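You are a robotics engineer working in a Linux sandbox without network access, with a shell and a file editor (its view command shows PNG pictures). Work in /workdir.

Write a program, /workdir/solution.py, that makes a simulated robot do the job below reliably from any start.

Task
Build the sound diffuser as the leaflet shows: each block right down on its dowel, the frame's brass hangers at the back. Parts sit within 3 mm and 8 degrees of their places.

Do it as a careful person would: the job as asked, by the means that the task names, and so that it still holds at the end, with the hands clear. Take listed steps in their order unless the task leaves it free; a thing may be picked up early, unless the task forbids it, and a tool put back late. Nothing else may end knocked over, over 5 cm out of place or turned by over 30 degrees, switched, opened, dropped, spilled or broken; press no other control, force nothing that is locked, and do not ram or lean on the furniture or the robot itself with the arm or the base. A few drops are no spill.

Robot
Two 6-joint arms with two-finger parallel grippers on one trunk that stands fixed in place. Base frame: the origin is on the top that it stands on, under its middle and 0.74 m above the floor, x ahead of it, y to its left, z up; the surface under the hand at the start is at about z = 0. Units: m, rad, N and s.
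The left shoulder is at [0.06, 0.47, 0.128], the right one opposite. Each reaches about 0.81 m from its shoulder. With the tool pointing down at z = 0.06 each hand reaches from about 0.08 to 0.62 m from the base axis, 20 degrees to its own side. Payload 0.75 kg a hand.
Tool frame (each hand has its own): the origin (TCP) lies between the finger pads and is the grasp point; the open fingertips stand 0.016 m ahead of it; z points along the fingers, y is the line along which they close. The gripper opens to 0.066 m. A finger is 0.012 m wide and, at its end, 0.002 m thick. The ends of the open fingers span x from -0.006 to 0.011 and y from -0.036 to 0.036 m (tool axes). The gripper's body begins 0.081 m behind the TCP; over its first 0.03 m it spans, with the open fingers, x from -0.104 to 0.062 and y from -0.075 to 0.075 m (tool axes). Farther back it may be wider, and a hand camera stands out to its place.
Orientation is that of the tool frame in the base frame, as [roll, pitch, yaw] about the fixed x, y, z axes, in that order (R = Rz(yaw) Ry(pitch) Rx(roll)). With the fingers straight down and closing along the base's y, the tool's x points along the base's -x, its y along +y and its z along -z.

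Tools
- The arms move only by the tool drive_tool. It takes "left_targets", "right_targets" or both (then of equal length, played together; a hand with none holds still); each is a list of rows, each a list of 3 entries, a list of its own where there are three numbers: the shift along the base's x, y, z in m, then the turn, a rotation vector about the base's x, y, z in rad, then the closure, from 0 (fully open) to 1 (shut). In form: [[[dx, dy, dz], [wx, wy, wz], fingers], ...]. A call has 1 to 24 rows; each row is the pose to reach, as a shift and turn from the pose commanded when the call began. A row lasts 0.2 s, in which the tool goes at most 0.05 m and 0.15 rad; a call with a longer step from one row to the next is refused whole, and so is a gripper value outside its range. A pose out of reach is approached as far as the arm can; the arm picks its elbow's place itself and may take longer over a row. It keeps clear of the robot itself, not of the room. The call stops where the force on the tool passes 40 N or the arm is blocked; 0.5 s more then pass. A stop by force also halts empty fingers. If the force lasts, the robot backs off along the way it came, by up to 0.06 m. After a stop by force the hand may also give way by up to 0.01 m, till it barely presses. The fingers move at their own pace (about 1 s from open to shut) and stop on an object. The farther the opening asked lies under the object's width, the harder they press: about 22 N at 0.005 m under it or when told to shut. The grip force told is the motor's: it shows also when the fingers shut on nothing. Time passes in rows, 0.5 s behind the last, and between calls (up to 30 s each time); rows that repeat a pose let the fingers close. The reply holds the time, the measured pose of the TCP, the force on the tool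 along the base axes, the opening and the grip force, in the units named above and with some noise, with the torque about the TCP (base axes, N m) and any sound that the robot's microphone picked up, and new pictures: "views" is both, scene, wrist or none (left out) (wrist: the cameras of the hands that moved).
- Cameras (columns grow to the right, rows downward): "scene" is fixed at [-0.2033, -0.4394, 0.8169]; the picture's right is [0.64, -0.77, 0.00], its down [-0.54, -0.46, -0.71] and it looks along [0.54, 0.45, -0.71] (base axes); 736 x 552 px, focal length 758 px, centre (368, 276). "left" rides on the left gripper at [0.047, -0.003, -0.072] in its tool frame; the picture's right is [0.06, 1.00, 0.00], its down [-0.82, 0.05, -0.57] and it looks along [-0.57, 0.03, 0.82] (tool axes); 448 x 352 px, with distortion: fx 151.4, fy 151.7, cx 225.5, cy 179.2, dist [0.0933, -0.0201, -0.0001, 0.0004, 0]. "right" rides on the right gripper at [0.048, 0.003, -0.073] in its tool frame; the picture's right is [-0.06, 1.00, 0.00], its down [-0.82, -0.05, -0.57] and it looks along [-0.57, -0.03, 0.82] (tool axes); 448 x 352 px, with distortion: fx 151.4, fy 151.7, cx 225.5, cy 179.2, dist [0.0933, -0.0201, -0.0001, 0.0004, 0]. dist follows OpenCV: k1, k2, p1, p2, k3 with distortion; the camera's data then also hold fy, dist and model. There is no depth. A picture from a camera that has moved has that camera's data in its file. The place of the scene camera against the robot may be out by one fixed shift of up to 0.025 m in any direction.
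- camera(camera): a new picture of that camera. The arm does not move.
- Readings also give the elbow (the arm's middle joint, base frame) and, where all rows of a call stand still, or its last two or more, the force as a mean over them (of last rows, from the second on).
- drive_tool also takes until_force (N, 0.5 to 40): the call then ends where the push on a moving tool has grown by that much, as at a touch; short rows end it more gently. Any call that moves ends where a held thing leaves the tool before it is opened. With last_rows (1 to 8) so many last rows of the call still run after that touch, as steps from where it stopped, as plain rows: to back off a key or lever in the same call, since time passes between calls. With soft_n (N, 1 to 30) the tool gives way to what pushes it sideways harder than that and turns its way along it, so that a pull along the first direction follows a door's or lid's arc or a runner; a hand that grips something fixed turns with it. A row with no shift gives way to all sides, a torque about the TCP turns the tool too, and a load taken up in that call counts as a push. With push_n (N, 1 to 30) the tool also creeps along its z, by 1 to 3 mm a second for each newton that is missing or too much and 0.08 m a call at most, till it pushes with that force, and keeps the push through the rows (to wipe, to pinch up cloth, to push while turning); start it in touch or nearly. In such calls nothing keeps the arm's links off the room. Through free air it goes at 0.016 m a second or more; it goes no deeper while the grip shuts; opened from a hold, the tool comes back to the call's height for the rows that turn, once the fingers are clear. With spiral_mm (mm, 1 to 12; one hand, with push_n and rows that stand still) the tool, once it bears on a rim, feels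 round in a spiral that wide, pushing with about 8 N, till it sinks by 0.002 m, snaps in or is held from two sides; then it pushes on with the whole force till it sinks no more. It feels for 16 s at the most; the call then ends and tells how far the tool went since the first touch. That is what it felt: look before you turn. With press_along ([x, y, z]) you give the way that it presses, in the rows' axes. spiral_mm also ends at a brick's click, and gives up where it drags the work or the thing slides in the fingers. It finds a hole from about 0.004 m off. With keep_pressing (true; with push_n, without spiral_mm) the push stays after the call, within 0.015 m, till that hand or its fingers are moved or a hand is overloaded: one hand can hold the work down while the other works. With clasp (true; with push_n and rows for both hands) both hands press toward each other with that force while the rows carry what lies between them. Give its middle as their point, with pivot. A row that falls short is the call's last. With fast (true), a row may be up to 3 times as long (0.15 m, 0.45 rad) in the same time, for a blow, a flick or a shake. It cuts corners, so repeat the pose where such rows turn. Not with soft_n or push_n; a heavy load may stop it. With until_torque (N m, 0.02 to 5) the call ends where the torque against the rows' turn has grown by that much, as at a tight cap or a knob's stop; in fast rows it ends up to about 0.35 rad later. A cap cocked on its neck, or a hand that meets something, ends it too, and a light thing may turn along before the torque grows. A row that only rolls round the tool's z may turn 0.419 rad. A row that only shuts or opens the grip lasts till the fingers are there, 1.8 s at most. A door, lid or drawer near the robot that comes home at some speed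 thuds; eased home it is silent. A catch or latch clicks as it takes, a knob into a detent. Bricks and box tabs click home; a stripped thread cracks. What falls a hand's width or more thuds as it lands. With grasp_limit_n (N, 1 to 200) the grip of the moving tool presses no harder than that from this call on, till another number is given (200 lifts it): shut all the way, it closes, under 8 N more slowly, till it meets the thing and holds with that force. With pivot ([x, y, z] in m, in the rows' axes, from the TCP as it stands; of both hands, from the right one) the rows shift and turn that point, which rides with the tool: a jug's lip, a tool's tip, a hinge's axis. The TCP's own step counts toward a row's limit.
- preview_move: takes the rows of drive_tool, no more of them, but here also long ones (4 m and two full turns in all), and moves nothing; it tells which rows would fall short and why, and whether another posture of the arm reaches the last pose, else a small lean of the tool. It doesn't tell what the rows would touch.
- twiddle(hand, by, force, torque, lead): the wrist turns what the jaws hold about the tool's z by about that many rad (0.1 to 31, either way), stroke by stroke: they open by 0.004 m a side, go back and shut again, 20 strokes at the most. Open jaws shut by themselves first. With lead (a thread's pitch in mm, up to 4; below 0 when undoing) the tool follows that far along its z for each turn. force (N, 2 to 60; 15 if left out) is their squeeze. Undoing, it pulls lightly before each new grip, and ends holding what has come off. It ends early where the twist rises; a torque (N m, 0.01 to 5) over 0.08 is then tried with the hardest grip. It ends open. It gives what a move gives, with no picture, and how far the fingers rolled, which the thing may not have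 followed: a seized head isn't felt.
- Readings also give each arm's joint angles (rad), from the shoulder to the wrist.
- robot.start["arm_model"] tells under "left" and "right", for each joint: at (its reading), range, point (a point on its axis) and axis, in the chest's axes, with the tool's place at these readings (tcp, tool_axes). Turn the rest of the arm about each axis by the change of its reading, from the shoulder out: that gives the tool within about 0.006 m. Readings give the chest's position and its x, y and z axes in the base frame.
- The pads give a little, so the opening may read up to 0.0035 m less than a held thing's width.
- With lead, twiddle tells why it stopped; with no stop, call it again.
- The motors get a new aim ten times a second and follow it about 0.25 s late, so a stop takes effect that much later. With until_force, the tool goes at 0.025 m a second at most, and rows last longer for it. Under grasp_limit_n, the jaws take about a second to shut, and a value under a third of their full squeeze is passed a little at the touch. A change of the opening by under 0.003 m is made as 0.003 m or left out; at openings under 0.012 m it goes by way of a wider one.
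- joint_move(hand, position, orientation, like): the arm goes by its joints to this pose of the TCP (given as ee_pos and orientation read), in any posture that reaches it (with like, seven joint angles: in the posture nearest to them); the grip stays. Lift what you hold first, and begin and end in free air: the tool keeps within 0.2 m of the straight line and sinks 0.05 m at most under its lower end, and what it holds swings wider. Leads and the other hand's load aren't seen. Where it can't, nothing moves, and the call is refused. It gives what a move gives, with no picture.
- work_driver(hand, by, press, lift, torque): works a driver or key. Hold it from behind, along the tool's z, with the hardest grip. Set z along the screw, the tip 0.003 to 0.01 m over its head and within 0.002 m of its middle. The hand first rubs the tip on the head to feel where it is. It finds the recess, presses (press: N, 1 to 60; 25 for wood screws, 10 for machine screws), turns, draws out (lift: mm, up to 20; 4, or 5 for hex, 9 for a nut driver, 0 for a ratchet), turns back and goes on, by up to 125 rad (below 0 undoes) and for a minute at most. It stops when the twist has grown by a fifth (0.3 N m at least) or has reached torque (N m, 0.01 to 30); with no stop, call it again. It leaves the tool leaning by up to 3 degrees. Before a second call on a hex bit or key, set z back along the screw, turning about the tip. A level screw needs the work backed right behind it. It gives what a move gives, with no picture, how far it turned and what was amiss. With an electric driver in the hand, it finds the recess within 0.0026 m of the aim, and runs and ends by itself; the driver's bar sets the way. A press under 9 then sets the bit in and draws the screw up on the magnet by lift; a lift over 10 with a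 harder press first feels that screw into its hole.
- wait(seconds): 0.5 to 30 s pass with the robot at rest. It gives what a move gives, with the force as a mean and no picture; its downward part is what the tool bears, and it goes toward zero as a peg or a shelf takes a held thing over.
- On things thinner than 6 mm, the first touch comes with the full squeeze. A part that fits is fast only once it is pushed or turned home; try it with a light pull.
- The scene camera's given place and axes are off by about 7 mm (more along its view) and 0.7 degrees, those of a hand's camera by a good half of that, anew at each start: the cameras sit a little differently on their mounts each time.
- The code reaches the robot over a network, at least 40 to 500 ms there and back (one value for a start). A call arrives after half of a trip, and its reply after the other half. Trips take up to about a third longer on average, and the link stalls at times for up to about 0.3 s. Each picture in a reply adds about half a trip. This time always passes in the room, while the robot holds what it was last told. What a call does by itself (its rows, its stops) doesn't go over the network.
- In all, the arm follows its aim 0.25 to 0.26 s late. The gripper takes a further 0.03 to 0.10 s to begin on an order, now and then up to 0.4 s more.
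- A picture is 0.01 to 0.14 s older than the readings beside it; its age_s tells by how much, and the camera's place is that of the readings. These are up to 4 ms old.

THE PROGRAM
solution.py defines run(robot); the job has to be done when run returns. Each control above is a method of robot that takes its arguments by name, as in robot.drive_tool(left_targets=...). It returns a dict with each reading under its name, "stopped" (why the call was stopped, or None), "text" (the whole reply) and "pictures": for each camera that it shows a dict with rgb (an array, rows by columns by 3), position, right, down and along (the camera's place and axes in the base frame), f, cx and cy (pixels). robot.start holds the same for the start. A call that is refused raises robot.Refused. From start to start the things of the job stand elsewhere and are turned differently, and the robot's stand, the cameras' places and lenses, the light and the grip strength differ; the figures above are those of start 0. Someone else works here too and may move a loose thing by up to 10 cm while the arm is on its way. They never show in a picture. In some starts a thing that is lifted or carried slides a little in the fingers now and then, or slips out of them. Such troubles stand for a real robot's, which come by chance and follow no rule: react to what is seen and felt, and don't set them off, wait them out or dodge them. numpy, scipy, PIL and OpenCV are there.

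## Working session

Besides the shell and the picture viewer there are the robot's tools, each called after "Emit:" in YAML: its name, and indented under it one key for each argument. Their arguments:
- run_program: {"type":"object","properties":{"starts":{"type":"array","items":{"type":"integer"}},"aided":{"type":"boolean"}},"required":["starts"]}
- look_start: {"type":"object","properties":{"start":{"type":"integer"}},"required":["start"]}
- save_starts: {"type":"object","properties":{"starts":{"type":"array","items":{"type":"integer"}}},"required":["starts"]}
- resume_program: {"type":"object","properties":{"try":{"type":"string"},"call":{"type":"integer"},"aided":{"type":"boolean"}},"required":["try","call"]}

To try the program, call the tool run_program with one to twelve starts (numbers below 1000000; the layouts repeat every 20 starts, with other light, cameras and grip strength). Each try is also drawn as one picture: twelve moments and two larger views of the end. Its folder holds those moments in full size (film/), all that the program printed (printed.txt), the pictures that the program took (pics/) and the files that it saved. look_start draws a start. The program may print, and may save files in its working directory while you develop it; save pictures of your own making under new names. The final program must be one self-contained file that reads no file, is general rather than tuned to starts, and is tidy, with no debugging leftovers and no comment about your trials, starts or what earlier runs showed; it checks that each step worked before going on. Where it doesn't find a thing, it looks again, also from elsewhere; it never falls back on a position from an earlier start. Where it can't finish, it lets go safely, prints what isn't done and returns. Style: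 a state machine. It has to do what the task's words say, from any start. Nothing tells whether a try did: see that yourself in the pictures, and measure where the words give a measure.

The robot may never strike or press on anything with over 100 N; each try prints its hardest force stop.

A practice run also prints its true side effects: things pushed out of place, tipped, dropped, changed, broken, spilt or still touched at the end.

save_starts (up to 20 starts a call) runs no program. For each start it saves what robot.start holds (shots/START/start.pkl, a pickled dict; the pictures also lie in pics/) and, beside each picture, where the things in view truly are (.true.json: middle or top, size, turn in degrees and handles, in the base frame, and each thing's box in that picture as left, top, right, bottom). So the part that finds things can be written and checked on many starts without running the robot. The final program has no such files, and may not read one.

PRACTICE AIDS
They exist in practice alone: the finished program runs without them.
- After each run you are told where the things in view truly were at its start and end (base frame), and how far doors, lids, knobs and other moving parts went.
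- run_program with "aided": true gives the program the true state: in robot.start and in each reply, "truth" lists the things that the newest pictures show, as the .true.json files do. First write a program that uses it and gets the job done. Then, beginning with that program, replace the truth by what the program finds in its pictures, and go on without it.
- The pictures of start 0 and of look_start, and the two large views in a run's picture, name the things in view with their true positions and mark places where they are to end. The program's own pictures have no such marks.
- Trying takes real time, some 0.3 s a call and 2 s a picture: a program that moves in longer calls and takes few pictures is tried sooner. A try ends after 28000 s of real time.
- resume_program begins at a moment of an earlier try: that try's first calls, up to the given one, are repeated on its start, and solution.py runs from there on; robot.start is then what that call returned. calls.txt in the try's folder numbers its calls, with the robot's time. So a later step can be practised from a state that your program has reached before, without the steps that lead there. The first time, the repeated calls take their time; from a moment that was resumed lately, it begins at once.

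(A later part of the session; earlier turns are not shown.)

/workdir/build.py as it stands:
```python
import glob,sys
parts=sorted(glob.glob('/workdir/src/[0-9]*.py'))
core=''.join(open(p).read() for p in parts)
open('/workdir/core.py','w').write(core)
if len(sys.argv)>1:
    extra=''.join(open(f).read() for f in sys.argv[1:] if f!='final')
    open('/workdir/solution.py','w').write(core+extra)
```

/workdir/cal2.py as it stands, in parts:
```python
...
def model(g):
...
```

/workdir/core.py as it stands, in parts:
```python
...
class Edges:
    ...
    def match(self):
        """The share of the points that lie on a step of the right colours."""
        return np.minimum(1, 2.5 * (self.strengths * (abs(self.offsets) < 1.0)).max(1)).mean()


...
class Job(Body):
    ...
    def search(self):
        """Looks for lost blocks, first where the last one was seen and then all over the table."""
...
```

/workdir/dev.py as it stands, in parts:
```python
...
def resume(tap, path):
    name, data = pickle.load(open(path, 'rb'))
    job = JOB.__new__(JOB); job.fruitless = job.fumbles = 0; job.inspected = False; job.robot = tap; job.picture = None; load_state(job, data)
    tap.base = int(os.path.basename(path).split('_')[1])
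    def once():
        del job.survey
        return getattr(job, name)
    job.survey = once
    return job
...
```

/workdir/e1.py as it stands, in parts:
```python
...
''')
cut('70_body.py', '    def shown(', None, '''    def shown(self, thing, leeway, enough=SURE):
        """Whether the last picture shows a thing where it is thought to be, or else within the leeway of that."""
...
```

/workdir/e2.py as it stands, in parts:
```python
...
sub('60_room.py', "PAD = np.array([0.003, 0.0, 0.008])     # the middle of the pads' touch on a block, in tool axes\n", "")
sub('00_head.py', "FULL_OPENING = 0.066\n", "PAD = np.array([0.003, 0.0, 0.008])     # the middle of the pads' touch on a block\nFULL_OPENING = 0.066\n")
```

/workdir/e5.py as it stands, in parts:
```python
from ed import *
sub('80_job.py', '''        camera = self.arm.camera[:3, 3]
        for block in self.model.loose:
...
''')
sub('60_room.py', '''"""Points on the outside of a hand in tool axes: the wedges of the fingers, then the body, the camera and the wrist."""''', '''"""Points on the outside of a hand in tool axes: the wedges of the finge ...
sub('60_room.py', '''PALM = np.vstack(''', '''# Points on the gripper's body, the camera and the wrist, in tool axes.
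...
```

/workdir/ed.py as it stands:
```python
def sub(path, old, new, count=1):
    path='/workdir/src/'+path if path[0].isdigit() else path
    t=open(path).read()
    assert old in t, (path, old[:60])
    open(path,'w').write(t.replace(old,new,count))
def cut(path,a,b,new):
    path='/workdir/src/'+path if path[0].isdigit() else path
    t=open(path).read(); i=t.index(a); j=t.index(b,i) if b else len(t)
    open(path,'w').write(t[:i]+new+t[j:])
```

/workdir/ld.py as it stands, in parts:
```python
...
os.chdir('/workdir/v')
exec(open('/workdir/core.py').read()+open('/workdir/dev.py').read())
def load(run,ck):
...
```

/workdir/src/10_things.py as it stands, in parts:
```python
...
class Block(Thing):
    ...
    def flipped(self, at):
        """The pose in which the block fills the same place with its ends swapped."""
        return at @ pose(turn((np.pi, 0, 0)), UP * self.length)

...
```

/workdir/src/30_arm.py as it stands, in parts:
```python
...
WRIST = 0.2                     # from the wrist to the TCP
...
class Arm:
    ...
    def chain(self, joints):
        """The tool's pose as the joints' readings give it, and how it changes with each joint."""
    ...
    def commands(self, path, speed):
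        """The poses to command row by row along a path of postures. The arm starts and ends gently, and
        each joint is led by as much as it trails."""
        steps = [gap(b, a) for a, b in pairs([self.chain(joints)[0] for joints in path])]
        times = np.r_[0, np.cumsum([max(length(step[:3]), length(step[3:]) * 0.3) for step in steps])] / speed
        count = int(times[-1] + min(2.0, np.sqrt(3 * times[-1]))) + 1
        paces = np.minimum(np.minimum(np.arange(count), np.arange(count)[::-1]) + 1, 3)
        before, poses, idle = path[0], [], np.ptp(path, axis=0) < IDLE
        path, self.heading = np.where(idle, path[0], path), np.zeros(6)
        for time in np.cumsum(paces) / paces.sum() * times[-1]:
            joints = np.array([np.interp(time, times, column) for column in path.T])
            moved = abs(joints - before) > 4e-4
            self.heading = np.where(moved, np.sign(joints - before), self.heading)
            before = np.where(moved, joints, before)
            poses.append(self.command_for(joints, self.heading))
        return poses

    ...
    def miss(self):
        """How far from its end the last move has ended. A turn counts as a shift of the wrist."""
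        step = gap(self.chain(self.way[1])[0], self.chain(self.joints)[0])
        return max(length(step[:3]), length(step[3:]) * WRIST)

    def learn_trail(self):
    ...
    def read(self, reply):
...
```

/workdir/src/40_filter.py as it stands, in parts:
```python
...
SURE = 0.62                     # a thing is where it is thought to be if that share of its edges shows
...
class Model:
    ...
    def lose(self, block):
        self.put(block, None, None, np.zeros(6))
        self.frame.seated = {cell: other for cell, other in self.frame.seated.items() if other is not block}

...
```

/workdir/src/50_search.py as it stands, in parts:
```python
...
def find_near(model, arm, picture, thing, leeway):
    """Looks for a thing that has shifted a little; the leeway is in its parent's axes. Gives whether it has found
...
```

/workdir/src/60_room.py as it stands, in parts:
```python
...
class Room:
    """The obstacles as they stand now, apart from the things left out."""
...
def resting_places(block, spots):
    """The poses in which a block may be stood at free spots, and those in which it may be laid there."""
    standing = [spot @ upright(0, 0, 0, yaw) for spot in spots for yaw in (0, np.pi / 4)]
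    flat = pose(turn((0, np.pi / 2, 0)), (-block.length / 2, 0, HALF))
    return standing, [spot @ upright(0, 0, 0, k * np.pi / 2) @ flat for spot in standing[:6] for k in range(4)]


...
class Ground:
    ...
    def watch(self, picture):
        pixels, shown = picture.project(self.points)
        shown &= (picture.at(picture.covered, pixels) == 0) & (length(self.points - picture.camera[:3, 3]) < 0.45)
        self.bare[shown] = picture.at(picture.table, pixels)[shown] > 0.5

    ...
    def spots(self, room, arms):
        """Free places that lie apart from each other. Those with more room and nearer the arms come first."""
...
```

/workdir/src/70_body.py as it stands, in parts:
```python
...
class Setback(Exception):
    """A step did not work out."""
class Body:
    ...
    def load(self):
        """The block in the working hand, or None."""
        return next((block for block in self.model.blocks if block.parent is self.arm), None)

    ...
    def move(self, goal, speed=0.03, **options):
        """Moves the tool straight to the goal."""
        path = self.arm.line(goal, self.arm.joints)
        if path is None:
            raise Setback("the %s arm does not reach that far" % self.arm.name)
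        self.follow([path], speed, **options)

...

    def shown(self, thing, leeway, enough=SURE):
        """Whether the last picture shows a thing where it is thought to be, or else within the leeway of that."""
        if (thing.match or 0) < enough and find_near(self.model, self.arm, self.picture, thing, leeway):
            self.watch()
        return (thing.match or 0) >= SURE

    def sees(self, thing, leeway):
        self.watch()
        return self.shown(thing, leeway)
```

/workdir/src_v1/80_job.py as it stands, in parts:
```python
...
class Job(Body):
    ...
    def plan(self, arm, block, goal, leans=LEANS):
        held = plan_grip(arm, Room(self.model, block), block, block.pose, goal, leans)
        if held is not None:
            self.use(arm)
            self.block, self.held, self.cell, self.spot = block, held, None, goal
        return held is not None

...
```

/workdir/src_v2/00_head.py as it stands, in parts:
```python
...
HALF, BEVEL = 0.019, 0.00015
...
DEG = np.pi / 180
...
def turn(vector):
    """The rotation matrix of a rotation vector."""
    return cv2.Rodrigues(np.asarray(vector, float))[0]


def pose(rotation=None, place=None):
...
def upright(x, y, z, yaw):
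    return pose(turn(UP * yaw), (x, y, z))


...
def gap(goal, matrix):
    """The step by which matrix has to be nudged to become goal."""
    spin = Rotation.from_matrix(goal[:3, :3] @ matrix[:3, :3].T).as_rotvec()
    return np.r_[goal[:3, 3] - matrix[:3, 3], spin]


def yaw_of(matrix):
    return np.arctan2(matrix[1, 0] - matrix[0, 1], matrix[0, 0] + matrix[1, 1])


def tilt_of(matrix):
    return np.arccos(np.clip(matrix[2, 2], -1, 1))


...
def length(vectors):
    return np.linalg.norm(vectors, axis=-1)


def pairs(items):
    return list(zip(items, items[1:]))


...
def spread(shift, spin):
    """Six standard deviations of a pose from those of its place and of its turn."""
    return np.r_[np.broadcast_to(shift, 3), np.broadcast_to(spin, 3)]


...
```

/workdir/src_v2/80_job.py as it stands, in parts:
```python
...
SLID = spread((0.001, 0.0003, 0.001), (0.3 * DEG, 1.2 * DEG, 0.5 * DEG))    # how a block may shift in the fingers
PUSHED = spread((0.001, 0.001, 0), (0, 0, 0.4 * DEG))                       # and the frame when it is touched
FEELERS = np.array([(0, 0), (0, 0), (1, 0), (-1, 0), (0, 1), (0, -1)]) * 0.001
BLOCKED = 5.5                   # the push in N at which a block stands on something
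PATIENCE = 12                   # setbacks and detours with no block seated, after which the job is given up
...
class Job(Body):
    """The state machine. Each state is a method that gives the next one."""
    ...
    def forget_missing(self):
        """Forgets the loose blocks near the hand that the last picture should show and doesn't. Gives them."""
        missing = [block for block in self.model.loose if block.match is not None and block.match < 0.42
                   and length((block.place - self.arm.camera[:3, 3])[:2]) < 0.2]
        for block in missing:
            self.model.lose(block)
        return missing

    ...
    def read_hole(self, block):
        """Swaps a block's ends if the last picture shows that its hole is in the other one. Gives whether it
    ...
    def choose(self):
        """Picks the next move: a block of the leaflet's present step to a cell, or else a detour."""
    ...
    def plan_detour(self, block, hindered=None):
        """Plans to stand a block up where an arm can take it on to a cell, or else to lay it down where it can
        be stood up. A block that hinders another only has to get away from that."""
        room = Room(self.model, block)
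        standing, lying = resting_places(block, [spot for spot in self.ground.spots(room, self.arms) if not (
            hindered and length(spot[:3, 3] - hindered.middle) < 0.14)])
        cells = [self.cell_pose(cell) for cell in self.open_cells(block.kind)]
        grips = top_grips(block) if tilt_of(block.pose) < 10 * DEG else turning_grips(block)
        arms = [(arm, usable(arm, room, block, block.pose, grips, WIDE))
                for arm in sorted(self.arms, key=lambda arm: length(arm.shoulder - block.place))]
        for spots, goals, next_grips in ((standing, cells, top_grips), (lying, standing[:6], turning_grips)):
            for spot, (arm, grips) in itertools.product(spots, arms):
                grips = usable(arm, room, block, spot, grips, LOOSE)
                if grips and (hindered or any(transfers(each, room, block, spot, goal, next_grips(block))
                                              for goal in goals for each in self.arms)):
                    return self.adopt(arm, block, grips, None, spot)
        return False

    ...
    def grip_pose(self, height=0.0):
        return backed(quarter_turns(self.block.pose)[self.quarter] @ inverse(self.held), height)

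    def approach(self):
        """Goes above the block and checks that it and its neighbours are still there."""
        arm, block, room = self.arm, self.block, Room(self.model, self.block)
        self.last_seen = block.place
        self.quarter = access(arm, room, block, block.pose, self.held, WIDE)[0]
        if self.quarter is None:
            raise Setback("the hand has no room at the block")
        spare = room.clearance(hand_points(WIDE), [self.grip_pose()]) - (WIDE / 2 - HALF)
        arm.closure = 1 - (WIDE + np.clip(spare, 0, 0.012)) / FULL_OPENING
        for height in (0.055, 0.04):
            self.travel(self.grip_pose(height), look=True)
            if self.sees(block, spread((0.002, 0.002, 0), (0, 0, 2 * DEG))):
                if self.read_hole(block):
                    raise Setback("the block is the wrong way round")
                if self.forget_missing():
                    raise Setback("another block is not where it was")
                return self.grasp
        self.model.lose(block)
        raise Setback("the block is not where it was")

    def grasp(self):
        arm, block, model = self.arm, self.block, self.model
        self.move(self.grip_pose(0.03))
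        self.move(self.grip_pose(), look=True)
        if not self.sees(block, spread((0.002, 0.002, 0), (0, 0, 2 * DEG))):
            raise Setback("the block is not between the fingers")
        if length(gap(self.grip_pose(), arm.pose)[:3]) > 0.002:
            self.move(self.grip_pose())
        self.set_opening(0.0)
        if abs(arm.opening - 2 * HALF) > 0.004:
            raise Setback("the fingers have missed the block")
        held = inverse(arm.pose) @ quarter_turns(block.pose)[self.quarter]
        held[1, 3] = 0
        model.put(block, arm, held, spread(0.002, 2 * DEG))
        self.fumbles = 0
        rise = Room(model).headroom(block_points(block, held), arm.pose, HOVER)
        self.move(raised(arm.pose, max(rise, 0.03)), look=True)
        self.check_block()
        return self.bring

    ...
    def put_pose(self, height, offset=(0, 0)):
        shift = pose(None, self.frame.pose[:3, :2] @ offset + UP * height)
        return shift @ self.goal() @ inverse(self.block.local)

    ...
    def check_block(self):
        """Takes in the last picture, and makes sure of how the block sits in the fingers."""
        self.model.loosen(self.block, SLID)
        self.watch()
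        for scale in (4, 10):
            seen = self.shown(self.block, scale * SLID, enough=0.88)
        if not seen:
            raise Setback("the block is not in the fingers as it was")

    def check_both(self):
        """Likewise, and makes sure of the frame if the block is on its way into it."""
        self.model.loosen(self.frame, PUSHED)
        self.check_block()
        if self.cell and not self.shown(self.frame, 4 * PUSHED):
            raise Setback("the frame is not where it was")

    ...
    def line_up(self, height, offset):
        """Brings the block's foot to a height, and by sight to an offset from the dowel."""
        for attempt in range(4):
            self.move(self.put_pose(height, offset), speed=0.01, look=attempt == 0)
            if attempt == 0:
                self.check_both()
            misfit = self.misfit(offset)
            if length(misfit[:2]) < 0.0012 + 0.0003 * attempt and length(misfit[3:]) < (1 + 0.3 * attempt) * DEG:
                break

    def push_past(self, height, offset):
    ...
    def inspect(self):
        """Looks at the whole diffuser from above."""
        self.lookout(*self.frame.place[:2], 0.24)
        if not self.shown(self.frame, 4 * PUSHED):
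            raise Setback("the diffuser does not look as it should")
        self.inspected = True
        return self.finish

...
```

```bash
cd /workdir; python3 brief.py 024_start29 024_start28 | cut -c1-330; awk '/^== (search|recover) call (9[0-9]|10[0-3]) /{f=1} f{print} /^== choose call 12[0-9]/{if(f) exit}' runs/024_start29/log.txt | cut -c1-180 | head -70
```

```text
runs/024_start29
  c15 t60 R S [ 256 -243 6] -> (2, 5) l15 d160 !!grasp block is not between fingers n 5 F 7.2 m 5
  c21 t74 R S [ 258 -174 5] -> (2, 5) l15 d160 !!approach another block is not where it was n 4 F 7.4 m 98
  c37 t118 R S [ 259 -104 4] -> (1, 4) l15 d195 DROP S 5 15 [263 -68 198] !!bring dropped n 7 F 7.3 m 96
  c60 t175 R S [ 281 -230 5] -> (0, 3) l22 d160 DROP S 9 16 [335 20 156] !!bring dropped ex S [402 -67 120] ex S [241 -45 22] ex S [248 -38 66] n 14 F 7.5 m 7
  c76 t237 R S [ 177 -156 4] -> (0, 3) l22 d160 !!approach block is wrong way round n 3 F 7.4 m 95
  c92 t280 L S [263 307 3] -> (2, 2) l15 d195 DROP S 4 10 [271 148 103] !!bring dropped n 9 F 4.5 m 64
  c103 t309 L S [257 285 8] -> (2, 2) l15 d195 !!approach block is not where it was n 5 F 3.7 m 54
  c109 t329 L S [258 288 6] -> (2, 2) l15 d195 !!grasp block is not between fingers n 6 F 4.3 m 48
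  c116 t350 L S [257 283 9] -> (2, 2) l15 d195 !!grasp block is not between fingers n 6 F 3.4 m 39
  c123 t371 L S [257 283 9] -> (2, 2) l15 d195 !!grasp block is not between fingers n 6 F 4.1 m 40
  c130 t392 L S [257 283 9] -> (2, 2) l15 d195 !!approach block is not where it was n 5 F 5.2 m 56
  c136 t414 L S [258 288 5] -> (2, 2) l15 d195 !!approach block is not where it was n 6 F 5.1 m 54
  c143 t438 L S [258 289 5] -> (2, 2) l15 d195 !!grasp block is not between fingers n 5 F 4.2 m 32
  c149 t456 L S [257 286 7] -> (2, 2) l15 d195 !!approach block is not where it was n 5 F 3.2 m 54
  c155 t478 L S [259 290 -1] -> (2, 2) l15 d195 !!approach block is not where it was n 5 F 4.3 m 54
  c161 t496 L S [258 288 4] -> (2, 2) l15 d195 !!approach block is not where it was ex S [258 289 14] FOUND [258 286 23] axis [-0.03 0.22 0.97] n 7 F 3.4 m 34
  c180 t557 R S [ 178 -156 30] -> [150 -15 19] l140 d153 n 9 F 6.4 m 80
  c193 t597 L S [150 -15 19] -> [150 0 0] l40 d147 n 10 F 8.0 m 80
  c307 t888 L L [402 317 3] -> (0, 2) l0 d270 !!bring block is not in fingers as it was !!insert block is not in fingers as it was !!insert block is not in fingers as it was stow !!release block is not where it was put n 19 F 5.5 m 17
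  c346 t1004 R L [ 317 -105 3] -> (1, 5) l15 d270 DROP L 4 16 [ 286 -103 218] !!bring dropped ex L [ 291 -170 19] FOUND [ 290 -170 22] axis [-0.17 -0.99 0 ] n 10 F 6.6 m 96
  c374 t1085 R L [ 296 -130 22] -> [150 0 0] l50 d489 n 8 F 4.2 m 98
  c385 t1117 R L [150 1 0] -> (2, 3) l30 d160 DROP L 7 10 [271 79 177] !!bring dropped ex L [187 59 47] ex L [321 137 118] ex L [184 49 40] FOUND [160 46 18] axis [-1 -0.09 -0 ] n 13 F 6.6 m 83
  c400 t1174 L L [200 50 19] -> [90 0 19] l80 d341 n 8 F 11.4 m 91
  c412 t1214 R L [90 -1 19] -> [130 0 0] l40 d597 n 10 F 6.1 m 88
  c444 t1312 R X [ 398 -244 4] -> (0, 4) l30 d270 DROP X 5 15 [ 350 -112 255] !!bring dropped ex X [ 423 -108 149] ex X [509 -91 102] ex X [321 -31 145] ex X [525 -49 69] ex X [513 -65 102] ex X [ 429 -100 125] ex X [ 321 -367 52] ex X [ 298 -366 55] ex X [ 311 -426 16] FOUND [ 312 -427 18] axis [-0.06 1 0.01] n 24 F 6.4 m 89
  c508 t1501 L X [398 389 3] -> (2, 1) l15 d270 DROP X 5 11 [286 195 225] !!bring dropped n 8 F 4.4 m 85
  c536 t1566 R X [ 315 -479 18] -> [150 0 0] l50 d507 n 9 F 5.3 m 79
  seats 18 worst [1.5, 1.0, 0.7, 0.7, 0.9, 0.5] Fmax 13.7 min* [5, 7, 17] == finish call 568 t 1655 real 2093 cpu 285
runs/024_start28
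  c13 t53 R S [ 240 -255 6] -> (2, 5) l15 d160 DROP S 3 16 [ 235 -194 141] !!bring dropped n 8 F 7.1 m 98
  c35 t100 R S [ 245 -185 5] -> (1, 4) l15 d195 DROP S 10 17 [281 2 140] !!bring dropped n 8 F 7.1 m 99
  c58 t151 R S [265 -54 1] -> (0, 3) l22 d160 !!approach block is wrong way round n 3 F 7.5 m 98
  c63 t166 L S [249 374 3] -> (1, 0) l15 d160 DROP S 4 16 [232 332 110] !!bring dropped n 9 F 5.0 m 98
  c96 t241 !!choose no arm gets at short block n 4 F 5.7 m 92
  c101 t256 R S [265 -54 3] -> (0, 3) l22 d160 !!approach block is wrong way round n 3 F 7.6 m 98
  c105 t268 !!choose no arm gets at short block n 2 F 7.6 m 97
  c108 t277 R S [264 -54 4] -> (0, 3) l22 d160 !!approach block is wrong way round n 3 F 8.0 m 94
  c112 t289 !!choose no arm gets at short block n 2 F 7.5 m 95
  c115 t298 R S [265 -54 3] -> (0, 3) l22 d160 !!approach block is wrong way round n 3 F 7.0 m 94
  c119 t310 !!choose no arm gets at short block n 2 F 6.6 m 87
  c122 t320 R S [265 -54 3] -> (0, 3) l22 d160 !!approach block is wrong way round n 3 F 7.0 m 97
  seats 4 worst [0.4, 0.7, 0.9, 0.6, 0.8, 0.4] Fmax 15.7 min* [79, 83, 83] == finish call 125 t 328 real 396 cpu 68
== recover call 98 t 296 real 347 cpu 57
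   100 t299 l at [273 148 172] err [0.7 0.5 1.7|0.0 -0.0 -0.0] F [ 2.  -1.7 -2. ] op 66.0 C
   101 t302 l at [321 118 250] err [-0.4 1.4 0.5|0.1 -0.0 -0.1] F [-3.3  4.1 -3.1] op 66.0
   101 WATCH cam [1.3 -1.0 -0.4|-0.0 0.0 0.1] fr [ 1.3 -1. ] 85 F80 x89 m99 l98 S95 x89 m100 l99 x89 m90 S92 l97 m96 x95 S100 l100 g96 
== search call 101 t 302 real 353 cpu 58
   102 t305 l at [286 135 239] err [0.0 -0.2 -0.4|0.2 0.2 -0.3] F [ 4.  -4.5  2.2] op 66.0
   102 WATCH cam [-0.1 -0.4 -0.1|0.0 -0.1 0.0] fr [ 0.  -0.1] 90 F86 x90 m99 l80 S93 x82 m97 x86 m98 S99 l98 m94 x92 S97 l99 g97 
   102 WATCH cam [-0.1 -0.1 -0.0|0.0 -0.0 0.0] fr [ 0. -0.] 90 F86 x90 m98 l81 S93 x81 m97 *s81 x86 m98 S99 l98 m94 x92 S97 l99 g97 
   103 t309 l at [257 286 180] err [0.4 0.8 -0.3|0.1 0.0 -0.3] F [ 2.3 -2.3  1.4] op 66.0
   103 WATCH cam [-0.5 -0.6 0.4|-0.0 -0.0 0.0] fr [0.1 0.1] 89 F90 x95 m99 l86 S74 m99 *s64 l97 m95 S90 S90 g100 
   lost 0 frame [311.11  96.34  -0.47] -93.24628473704512 fixtures [array([566.56, 125.21, -22.5 ]), array([200., 780.,   0.]), array([ 200. , -649.8,    0. ])]
== choose call 103 t 309 real 361 cpu 60
   plan left short [257. 285.   8.] -> (2, 2) lean 15 tip 19.5
== approach call 103 t 309 real 362 cpu 61
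   104 t314 l at [258 284  94] err [0.3 -0.5 1.3|-0.1 -0.1 0.3] F [ 2.3 -1.6  0.3] op 56.1
   104 WATCH cam [-0.4 -0.8 0.4|0.1 0.1 0.1] fr [0.  0.1] 90 F90 m83 S84 *s54 l95 x60 S95 l99 x96 S84 l94 s88 g93 
   105 t316 l at [258 284  77] err [0.2 -0.1 0.1|0.0 -0.0 0.2] F [ 0.5 -0.3  1.8] op 56.1
   105 WATCH cam [-0.4 0.2 -0.1|0.1 0.0 0.1] fr [-0. -0.] 91 F91 m88 S94 *s58 l90 x65 S94 l100 x98 S87 l97 s94 g96 
   SETBACK approach the block is not where it was
== recover call 105 t 316 real 369 cpu 62
   107 t320 l at [258 285 171] err [0.4 0.6 0.7|-0.2 -0.2 0.2] F [ 0.5 -0.5 -2.7] op 60.1 C
   108 t324 l at [321 116 250] err [-0.3 -0.3 -0.3|0.2 0.1 0.0] F [-1.8  3.7 -3. ] op 60.1
   108 WATCH cam [1.4 -0.3 -0.5|-0.1 -0.1 -0.0] fr [ 1.7 -0.8] 88 F85 x89 m99 l95 S95 x87 m100 l99 x89 m92 S92 l96 m97 x96 S100 l100 g98 
== search call 108 t 324 real 379 cpu 64
   109 t329 l at [255 304 240] err [-0.4 -1.3 0.3|-0.1 -0.1 -0.1] F [ 2.3 -2.2  1.8] op 60.1
   109 WATCH cam [-0.4 -1.3 0.2|0.1 -0.0 0.0] fr [0.1 0. ] 89 F89 x91 m100 l81 S88 m100 l94 m94 S91 x77 S88 g96 
   109 WATCH cam [-0.1 -0.1 -0.0|0.0 -0.0 0.0] fr [0. 0.] 89 F89 x91 m100 l81 S88 m100 *s85 l94 m94 S91 x77 S87 g96 
   lost 0 frame [311.16  96.58  -0.52] -93.2561382163631 fixtures [array([566.56, 125.21, -22.5 ]), array([200., 780.,   0.]), array([ 200. , -649.8,    0. ])]
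== choose call 109 t 329 real 384 cpu 65
   plan left short [258. 288.   6.] -> (2, 2) lean 15 tip 19.5
== approach call 109 t 329 real 385 cpu 66
   110 t335 l at [258 288  90] err [0.2 0.1 -1.0|-0.0 0.0 0.1] F [-0.4 -1.   2. ] op 54.9
   110 WATCH cam [-0.8 -0.3 0.5|0.1 0.1 0.2] fr [ 0. -0.] 92 F92 m91 S91 *s48 l94 x57 S93 l100 x97 S89 l95 s89 g96 
   111 t337 l at [257 286  79] err [-0.3 -0.2 0.3|-0.0 -0.1 -0.1] F [-0.4 -0.3  2.4] op 54.9
   111 WATCH cam [-0.1 -0.1 -0.2|0.1 0.1 -0.0] fr [ 0. -0.] 91 F90 m92 S90 *s51 l89 x72 S95 l100 x97 S88 l100 s96 g97 
   111 WATCH cam [0.0 -0.1 0.0|0.0 0.0 0.0] fr [-0. -0.] 90 F90 m92 S90 *s62 l89 x81 S95 l97 x99 S88 l100 s96 g97 
      hole short [None, np.False_] False
== grasp call 111 t 337 real 393 cpu 67
   112 t340 l at [258 282  69] err [0.2 0.3 0.1|0.0 -0.2 -0.0] F [ 0.7 -0.7  1.4] op 54.9
   113 t341 l at [257 282  39] err [-0.7 0.3 -0.1|0.0 0.0 -0.0] F [-0.2 -0.1  1.3] op 54.9
   113 WATCH cam [-0.2 0.1 0.7|0.0 -0.0 0.1] fr [-0.  0.] 89 F86 m81 S94 *s48 x100 S87 x97 S93 l100 s100 g97 
   SETBACK grasp the block is not between the fingers
== recover call 113 t 341 real 397 cpu 67
   115 t346 l at [257 284 171] err [0.5 0.5 1.3|-0.2 -0.2 0.3] F [ 0.5  0.2 -3. ] op 58.9 C
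   116 t350 l at [322 117 249] err [0.3 0.1 -0.4|0.2 0.3 -0.3] F [-3.2  4.3 -2.8] op 58.9
   116 WATCH cam [1.1 -0.8 -0.5|0.0 0.0 -0.1] fr [ 1.  -0.8] 88 F83 x91 m99 l93 S93 x90 m100 *s86 l99 x93 m91 S94 l96 m97 x95 S100 l100 g97 
== search call 116 t 350 real 407 cpu 69
   lost 0 frame [311.11  96.44  -0.59] -93.2219880651536 fixtures [array([566.56, 125.21, -22.5 ]), array([200., 780.,   0.]), array([ 200. , -649.8,    0. ])]
== choose call 116 t 350 real 407 cpu 69
   plan left short [257. 283.   9.] -> (2, 2) lean 15 tip 19.5
== approach call 116 t 350 real 407 cpu 70
   117 t356 l at [256 283  94] err [-0.4 -0.0 -0.1|-0.1 -0.0 0.1] F [ 2.  -2.6 -0.1] op 56.1
   117 WATCH cam [-0.9 -0.5 0.4|0.1 0.0 0.1] fr [0.1 0.1] 92 F92 m92 S94 *s59 l96 x68 S95 l88 x96 S87 l92 s90 g98 
   118 t358 l at [257 283  80] err [-0.6 0.5 0.5|-0.2 0.0 -0.1] F [0.7 0.1 2.6] op 56.1
   118 WATCH cam [0.1 -0.1 0.2|0.1 0.1 0.0] fr [-0.  0.] 92 F90 m93 S92 *s63 l88 x80 S93 l100 x98 S92 l97 s90 g95 
      hole short [None, np.False_] False
== grasp call 118 t 358 real 415 cpu 71
   119 t360 l at [257 283  69] err [-0.1 0.4 -0.4|-0.0 0.1 0.1] F [0.1 0.3 2.5] op 56.1
   120 t362 l at [258 282  39] err [0.2 -0.4 0.1|-0.0 0.1 -0.3] F [ 1.  -0.2  0.9] op 56.1
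   120 WATCH cam [-0.7 0.2 0.7|-0.0 -0.0 0.1] fr [-0.   0.1] 89 F87 m76 S94 x100 S87 x97 S92 l98 s100 g95 *s39 
   SETBACK grasp the block is not between the fingers
== recover call 120 t 362 real 419 cpu 71
   122 t367 l at [257 283 170] err [-0.1 0.1 0.1|0.1 -0.0 -0.2] F [ 0.  -0.3 -2. ] op 60.1 C
   123 t371 l at [322 117 249] err [0.9 0.1 -0.3|-0.1 -0.4 0.0] F [-2.8  3.4 -2.9] op 60.1
   123 WATCH cam [1.0 -1.0 -0.5|-0.1 -0.1 -0.1] fr [ 1.3 -1.3] 87 F82 x93 m98 l89 S95 x91 m100 *s85 l99 x87 m91 S92 l96 m97 x95 S100 l100 g99 
== search call 123 t 371 real 429 cpu 73
   lost 0 frame [311.05  96.53  -0.63] -93.2160320006609 fixtures [array([566.56, 125.21, -22.5 ]), array([200., 780.,   0.]), array([ 200. , -649.8,    0. ])]
== choose call 123 t 371 real 429 cpu 73
```

```bash
cd /workdir; python3 - <<'E'
import re,glob,numpy as np
A={'approach':[],'grasp':[],'release':[]}
for d in sorted(glob.glob('/workdir/runs/0[12][09]_*')):
    st=None; first=False
    for l in open(d+'/log.txt'):
        if l.startswith('=='): st=l.split()[1]; first=True
        elif 'WATCH' in l and first and st in A:
            first=False; m=re.search(r'\*([smlxSMLX])(\d+)',l)
            if m: A[st].append((int(m.group(2)),m.group(1)))
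for k,v in A.items(): print(k,len(v),np.percentile([x[0] for x in v],[1,5,10,25,50]),sorted(v)[:12])
# line_up final misfits
W=[]
for d in sorted(glob.glob('/workdir/runs/0[12][09]_*')):
    prev=None
    for l in open(d+'/log.txt'):
        m=re.match(r'\s+misfit \[(.*)\|(.*?)\] aim \[\[',l)
        if m: prev=(np.linalg.norm([float(x) for x in m.group(1).split()][:2]),np.linalg.norm([float(x) for x in m.group(2).split()]))
        elif l.rstrip().endswith(' C') and prev: W.append(prev); prev=None
W=np.array(W); print(len(W),np.percentile(W,[50,90,99,100],axis=0))
E
```

```text
approach 266 [83.3  90.25 93.   96.   98.  ] [(77, 'l'), (81, 'l'), (82, 'l'), (84, 'l'), (84, 'l'), (84, 'l'), (85, 'l'), (85, 'l'), (87, 'l'), (87, 'l'), (88, 'l'), (88, 's')]
grasp 266 [77. 88. 91. 94. 97.] [(74, 'l'), (75, 'l'), (77, 'l'), (77, 'l'), (81, 'l'), (82, 'l'), (84, 'l'), (86, 'l'), (86, 'l'), (87, 'l'), (87, 'm'), (87, 's')]
release 265 [77. 82. 86. 90. 95.] [(74, 'M'), (75, 's'), (77, 'L'), (77, 'L'), (77, 'L'), (80, 'L'), (80, 'M'), (80, 'X'), (80, 's'), (81, 'L'), (81, 'L'), (81, 'M')]
616 [[0.70710678 0.28284271]
 [1.10226805 0.45825757]
 [1.36014705 0.72054429]
 [1.65529454 1.71172428]]
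```

```bash
cd /workdir; python3 - <<'E'
from ed import *
sub('70_body.py','''    def shown(self, thing, leeway, enough=SURE):
        """Whether the last picture shows a thing where it is thought to be, or else within the leeway of that."""
        if (thing.match or 0) < enough and find_near(self.model, self.arm, self.picture, thing, leeway):
            self.watch()
        return (thing.match or 0) >= SURE

    def sees(self, thing, leeway):
        self.watch()
        return self.shown(thing, leeway)
''','''    def match(self, thing, *leeways, enough=SURE):
        """The share of a thing's edges that the last picture shows. While that is not enough, the thing is
        looked for within one leeway after another."""
        for leeway in leeways:
            if (thing.match or 0) < enough and find_near(self.model, self.arm, self.picture, thing, leeway):
                self.watch()
        return thing.match or 0

    def sees(self, thing, *leeways, enough=SURE):
        """Takes in the last picture. Gives whether it shows a thing within the leeways of where it should be."""
        self.watch()
        return self.match(thing, *leeways, enough=enough) >= SURE
''')
sub('80_job.py','''PUSHED = spread((0.001, 0.001, 0), (0, 0, 0.4 * DEG))                       # and the frame when it is touched
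''','''PUSHED = spread((0.001, 0.001, 0), (0, 0, 0.4 * DEG))                       # and the frame when it is touched
ASTRAY = spread((0.004, 0.004, 0), (0, 0, 4 * DEG)), spread(0.003, 6 * DEG)  # and a loose block: flat, or tipped
''')
sub('80_job.py','''            if self.sees(block, spread((0.002, 0.002, 0), (0, 0, 2 * DEG))):
                if self.read_hole(block):
                    raise Setback("the block is the wrong way round")
                if self.forget_missing():
                    raise Setback("another block is not where it was")
                return self.grasp
        self.model.lose(block)
        raise Setback("the block is not where it was")
''','''            if self.check_target(0.008):
                if self.read_hole(block):
                    raise Setback("the block is the wrong way round")
                if self.forget_missing():
                    raise Setback("another block is not where it was")
                return self.grasp
        self.model.lose(block)
        raise Setback("the block is not where it was")

    def check_target(self, tolerance):
        """Gives whether the last picture shows the block to be taken. It must not call for a new plan."""
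        before = self.block.pose
        seen = self.sees(self.block, *ASTRAY, enough=0.74)
        if seen and apart(self.block.pose, before, 0.06) > tolerance:
            raise Setback("the block lies otherwise than it seemed")
        return seen
''')
sub('80_job.py','''        if not self.sees(block, spread((0.002, 0.002, 0), (0, 0, 2 * DEG))):
            raise Setback("the block is not between the fingers")
        if length(gap(self.grip_pose(), arm.pose)[:3]) > 0.002:
            self.move(self.grip_pose())
''','''        if not self.check_target(0.005):
            model.lose(block)
            raise Setback("the block is not between the fingers")
        if apart(self.grip_pose(), arm.pose, 0.06) > 0.002:
            self.move(self.grip_pose())
        if apart(self.grip_pose(), arm.pose, 0.06) > 0.005:
            raise Setback("the fingers do not get to the block")
''')
sub('80_job.py','''        for scale in (4, 10):
            seen = self.shown(self.block, scale * SLID, enough=0.88)
        if not seen:
''','''        if self.match(self.block, 4 * SLID, 10 * SLID, enough=0.88) < 0.5:
''')
sub('80_job.py','if self.cell and not self.shown(self.frame, 4 * PUSHED):','if self.cell and self.match(self.frame, 4 * PUSHED) < SURE:')
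sub('80_job.py','if not self.shown(self.frame, 4 * PUSHED):','if self.match(self.frame, 4 * PUSHED) < SURE:')
sub('80_job.py','''        for attempt in range(4):
            self.move(self.put_pose(height, offset), speed=0.01, look=attempt == 0)
            if attempt == 0:
                self.check_both()
            misfit = self.misfit(offset)
            if length(misfit[:2]) < 0.0012 + 0.0003 * attempt and length(misfit[3:]) < (1 + 0.3 * attempt) * DEG:
                break
''','''        for attempt in range(6):
            self.move(self.put_pose(height, offset), speed=0.01, look=attempt == 0)
            if attempt == 0:
                self.check_both()
            misfit = self.misfit(offset)
            if length(misfit[:2]) < 0.0012 + 0.0003 * attempt and length(misfit[3:]) < (1 + 0.3 * attempt) * DEG:
                return
        raise Setback("the block does not come into line")
''')
sub('00_head.py','''def yaw_of(matrix):''','''def apart(first, second, lever):
    """How far two poses lie apart. A turn counts by what it moves the end of a lever."""
    step = gap(first, second)
    return max(length(step[:3]), length(step[3:]) * lever)


def yaw_of(matrix):''')
sub('30_arm.py','''        """How far from its end the last move has ended. A turn counts as a shift of the wrist."""
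        step = gap(self.chain(self.way[1])[0], self.chain(self.joints)[0])
        return max(length(step[:3]), length(step[3:]) * WRIST)
''','''        """How far from its aim the last move has ended."""
        return apart(self.chain(self.way[1])[0], self.chain(self.joints)[0], WRIST)
''')
sub('30_arm.py','''        steps = [gap(b, a) for a, b in pairs([self.chain(joints)[0] for joints in path])]
        times = np.r_[0, np.cumsum([max(length(step[:3]), length(step[3:]) * 0.3) for step in steps])] / speed
''','''        tools = [self.chain(joints)[0] for joints in path]
        times = np.r_[0, np.cumsum([apart(a, b, 0.3) for a, b in pairs(tools)])] / speed
''')
sub('60_room.py','''    """The poses in which a block may be stood at free spots, and those in which it may be laid there."""
    standing = [spot @ upright(0, 0, 0, yaw) for spot in spots for yaw in (0, np.pi / 4)]
    flat = pose(turn((0, np.pi / 2, 0)), (-block.length / 2, 0, HALF))
    return standing, [spot @ upright(0, 0, 0, k * np.pi / 2) @ flat for spot in standing[:6] for k in range(4)]
''','''    """The poses in which a block may be put at free spots: standing, lying, and standing on its head."""
    standing = [spot @ upright(0, 0, 0, yaw) for spot in spots for yaw in (0, np.pi / 4)]
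    flat = pose(turn((0, np.pi / 2, 0)), (-block.length / 2, 0, HALF))
    lying = [spot @ upright(0, 0, 0, k * np.pi / 2) @ flat for spot in standing[:6] for k in range(4)]
    return standing, lying, [block.flipped(spot) for spot in standing[:6]]
''')
sub('80_job.py','''        """Plans to stand a block up where an arm can take it on to a cell, or else to lay it down where it can
        be stood up. A block that hinders another only has to get away from that."""
        room = Room(self.model, block)
        standing, lying = resting_places(block, [spot for spot in self.ground.spots(room, self.arms) if not (
            hindered and length(spot[:3, 3] - hindered.middle) < 0.14)])
''','''        """Plans to put a block where an arm can take it a stage further: from its head to its side, from there
        to its foot, and from there to a cell. A block that hinders another only has to get away from that."""
        room = Room(self.model, block)
        standing, lying, inverted = resting_places(block, [
            spot for spot in self.ground.spots(room, self.arms)
            if not hindered or length(spot[:3, 3] - hindered.middle) > 0.14])
''')
sub('80_job.py','''        for spots, goals, next_grips in ((standing, cells, top_grips), (lying, standing[:6], turning_grips)):
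''','''        for spots, goals, next_grips in ((standing, cells, top_grips), (lying, standing[:6], turning_grips),
                                         (inverted, lying[:8], turning_grips)):
''')
E
grep -n "shown(" src/*; python3 build.py; awk 'length>120{print FILENAME": "FNR}' src/*; ls runs/024_start28/ck_09* runs/024_start29/ck_10* runs/024_start34/ck_1[01]*
cat > t10.py <<'E'
exec(open('/workdir/ld.py').read())
j=load('024_start28','ck_096_choose'); 
for a in j.arms: a.dead_ends=[]; a.limits=a.limits+(0.1,-0.1); a.limits[3]=(-2.5,2.5); a.limits[4,0]=.14
j.use=lambda arm: setattr(j,'arm',arm)
t=time.process_time(); print(Job.choose(j).__name__, j.arm.name, j.block.place, j.spot, (np.pi-tilt_of(j.held))/DEG, time.process_time()-t)
E
python3 t10.py
```

```text
src/50_search.py:22:    def shown(marks, pixels, inside):
src/50_search.py:33:        weights = facing * shown(marks, pixels, inside)
src/50_search.py:40:        weights = facing & shown(marks, pixels, inside)
runs/024_start28/ck_090_bring.pkl
runs/024_start28/ck_096_choose.pkl
runs/024_start28/ck_096_recover.pkl
runs/024_start28/ck_099_search.pkl
runs/024_start29/ck_101_search.pkl
runs/024_start29/ck_103_choose.pkl
runs/024_start29/ck_105_recover.pkl
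runs/024_start29/ck_108_search.pkl
runs/024_start29/ck_109_choose.pkl
runs/024_start34/ck_100_bring.pkl
runs/024_start34/ck_106_choose.pkl
runs/024_start34/ck_111_bring.pkl
runs/024_start34/ck_117_choose.pkl
approach right [ 0.27 -0.05  0.03] [[ 1.    0.    0.    0.13]
 [ 0.   -1.   -0.    0.06]
 [ 0.    0.   -1.    0.03]
 [ 0.    0.    0.    1.  ]] 169.99999999999997 9.837434687
```

```bash
cd /workdir; python3 - <<'E'
from ed import *
sub('/workdir/dev.py','''    tap.base = int(os.path.basename(path)''','''    for a in job.arms:
        if not hasattr(a, 'dead_ends'): a.dead_ends = []; a.limits = a.limits + (0.1, -0.1); a.limits[3] = (-2.5, 2.5); a.limits[4, 0] = .14
    tap.base = int(os.path.basename(path)''')
E
cat > cfg.py <<'E'
LIMIT=5
RESUME='/workdir/runs/024_start28/ck_096_choose.pkl'
E
python3 build.py dev.py cfg.py; sed -n 95,99p runs/024_start28/calls.txt | cut -c1-150
```

```text
95 239.5 s drive_tool
96 241.2 s drive_tool
97 243.5 s drive_tool
98 245.4 s drive_tool
99 247.3 s drive_tool
```

Emit:
resume_program:
  try: "024_start28"
  call: 96
  aided: true

```text
start 28: the program ran to its end; ended at 426 s after 65 calls; force stops 0; side effects: none; picture: runs/025_start28/film.png
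truly, at the start (base frame, m): diffuser frame middle [0.309, 0.109, 0.016], turned -85.0 degrees; extra long block middle [0.391, 0.454, 0.057], turned -87.0 degrees; extra long block middle [0.379, -0.106, 0.057], turned -13.0 degrees; extra long block middle [0.393, 0.385, 0.057], turned -85.0 degrees; long block middle [0.391, -0.185, 0.044], turned -97.0 degrees; long block middle [0.395, 0.314, 0.044], turned -92.0 degrees; extra long block middle [0.389, -0.254, 0.057], turned -93.0 degrees; medium block middle [0.321, 0.45, 0.032], turned -91.0 degrees; long block middle [0.322, -0.113, 0.044], turned -94.0 degrees; long block middle [0.322, 0.379, 0.044], turned -93.0 degrees; medium block middle [0.318, -0.185, 0.032], turned -97.0 degrees; medium block middle [0.326, 0.31, 0.032], turned -84.0 degrees; medium block middle [0.318, -0.254, 0.032], turned -89.0 degrees; medium block middle [0.248, 0.446, 0.032], turned -92.0 degrees; short block middle [0.253, -0.111, 0.019], turned -93.0 degrees; short block middle [0.251, 0.378, 0.019], turned -84.0 degrees
truly, at the end (base frame, m): diffuser frame middle [0.309, 0.11, 0.016], turned -85.0 degrees; extra long block middle [0.391, 0.454, 0.057], turned -87.0 degrees; extra long block middle [0.379, -0.106, 0.057], turned -13.0 degrees; extra long block middle [0.393, 0.385, 0.057], turned -85.0 degrees; long block middle [0.391, -0.185, 0.044], turned -97.0 degrees; long block middle [0.394, 0.314, 0.044], turned -92.0 degrees; extra long block middle [0.389, -0.254, 0.057], turned -93.0 degrees; medium block middle [0.321, 0.45, 0.032], turned -91.0 degrees; long block middle [0.322, -0.113, 0.044], turned -94.0 degrees; long block middle [0.322, 0.379, 0.044], turned -93.0 degrees; medium block middle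 [0.318, -0.185, 0.032], turned -97.0 degrees; medium block middle [0.326, 0.31, 0.032], turned -84.0 degrees; medium block middle [0.318, -0.254, 0.032], turned -89.0 degrees; medium block middle [0.248, 0.446, 0.032], turned -92.0 degrees; short block middle [0.301, 0.05, 0.03], turned 5.0 degrees; short block middle [0.288, 0.206, 0.03], turned -175.0 degrees
Setback: the left arm finds no way
Setback: the left arm finds no way
Setback: the left arm finds no way
Not done: 5 of the medium blocks.
Not done: 4 of the long blocks.
Not done: 4 of the extra long blocks.
The diffuser has not passed the last look.
seated 5 calls 65
```

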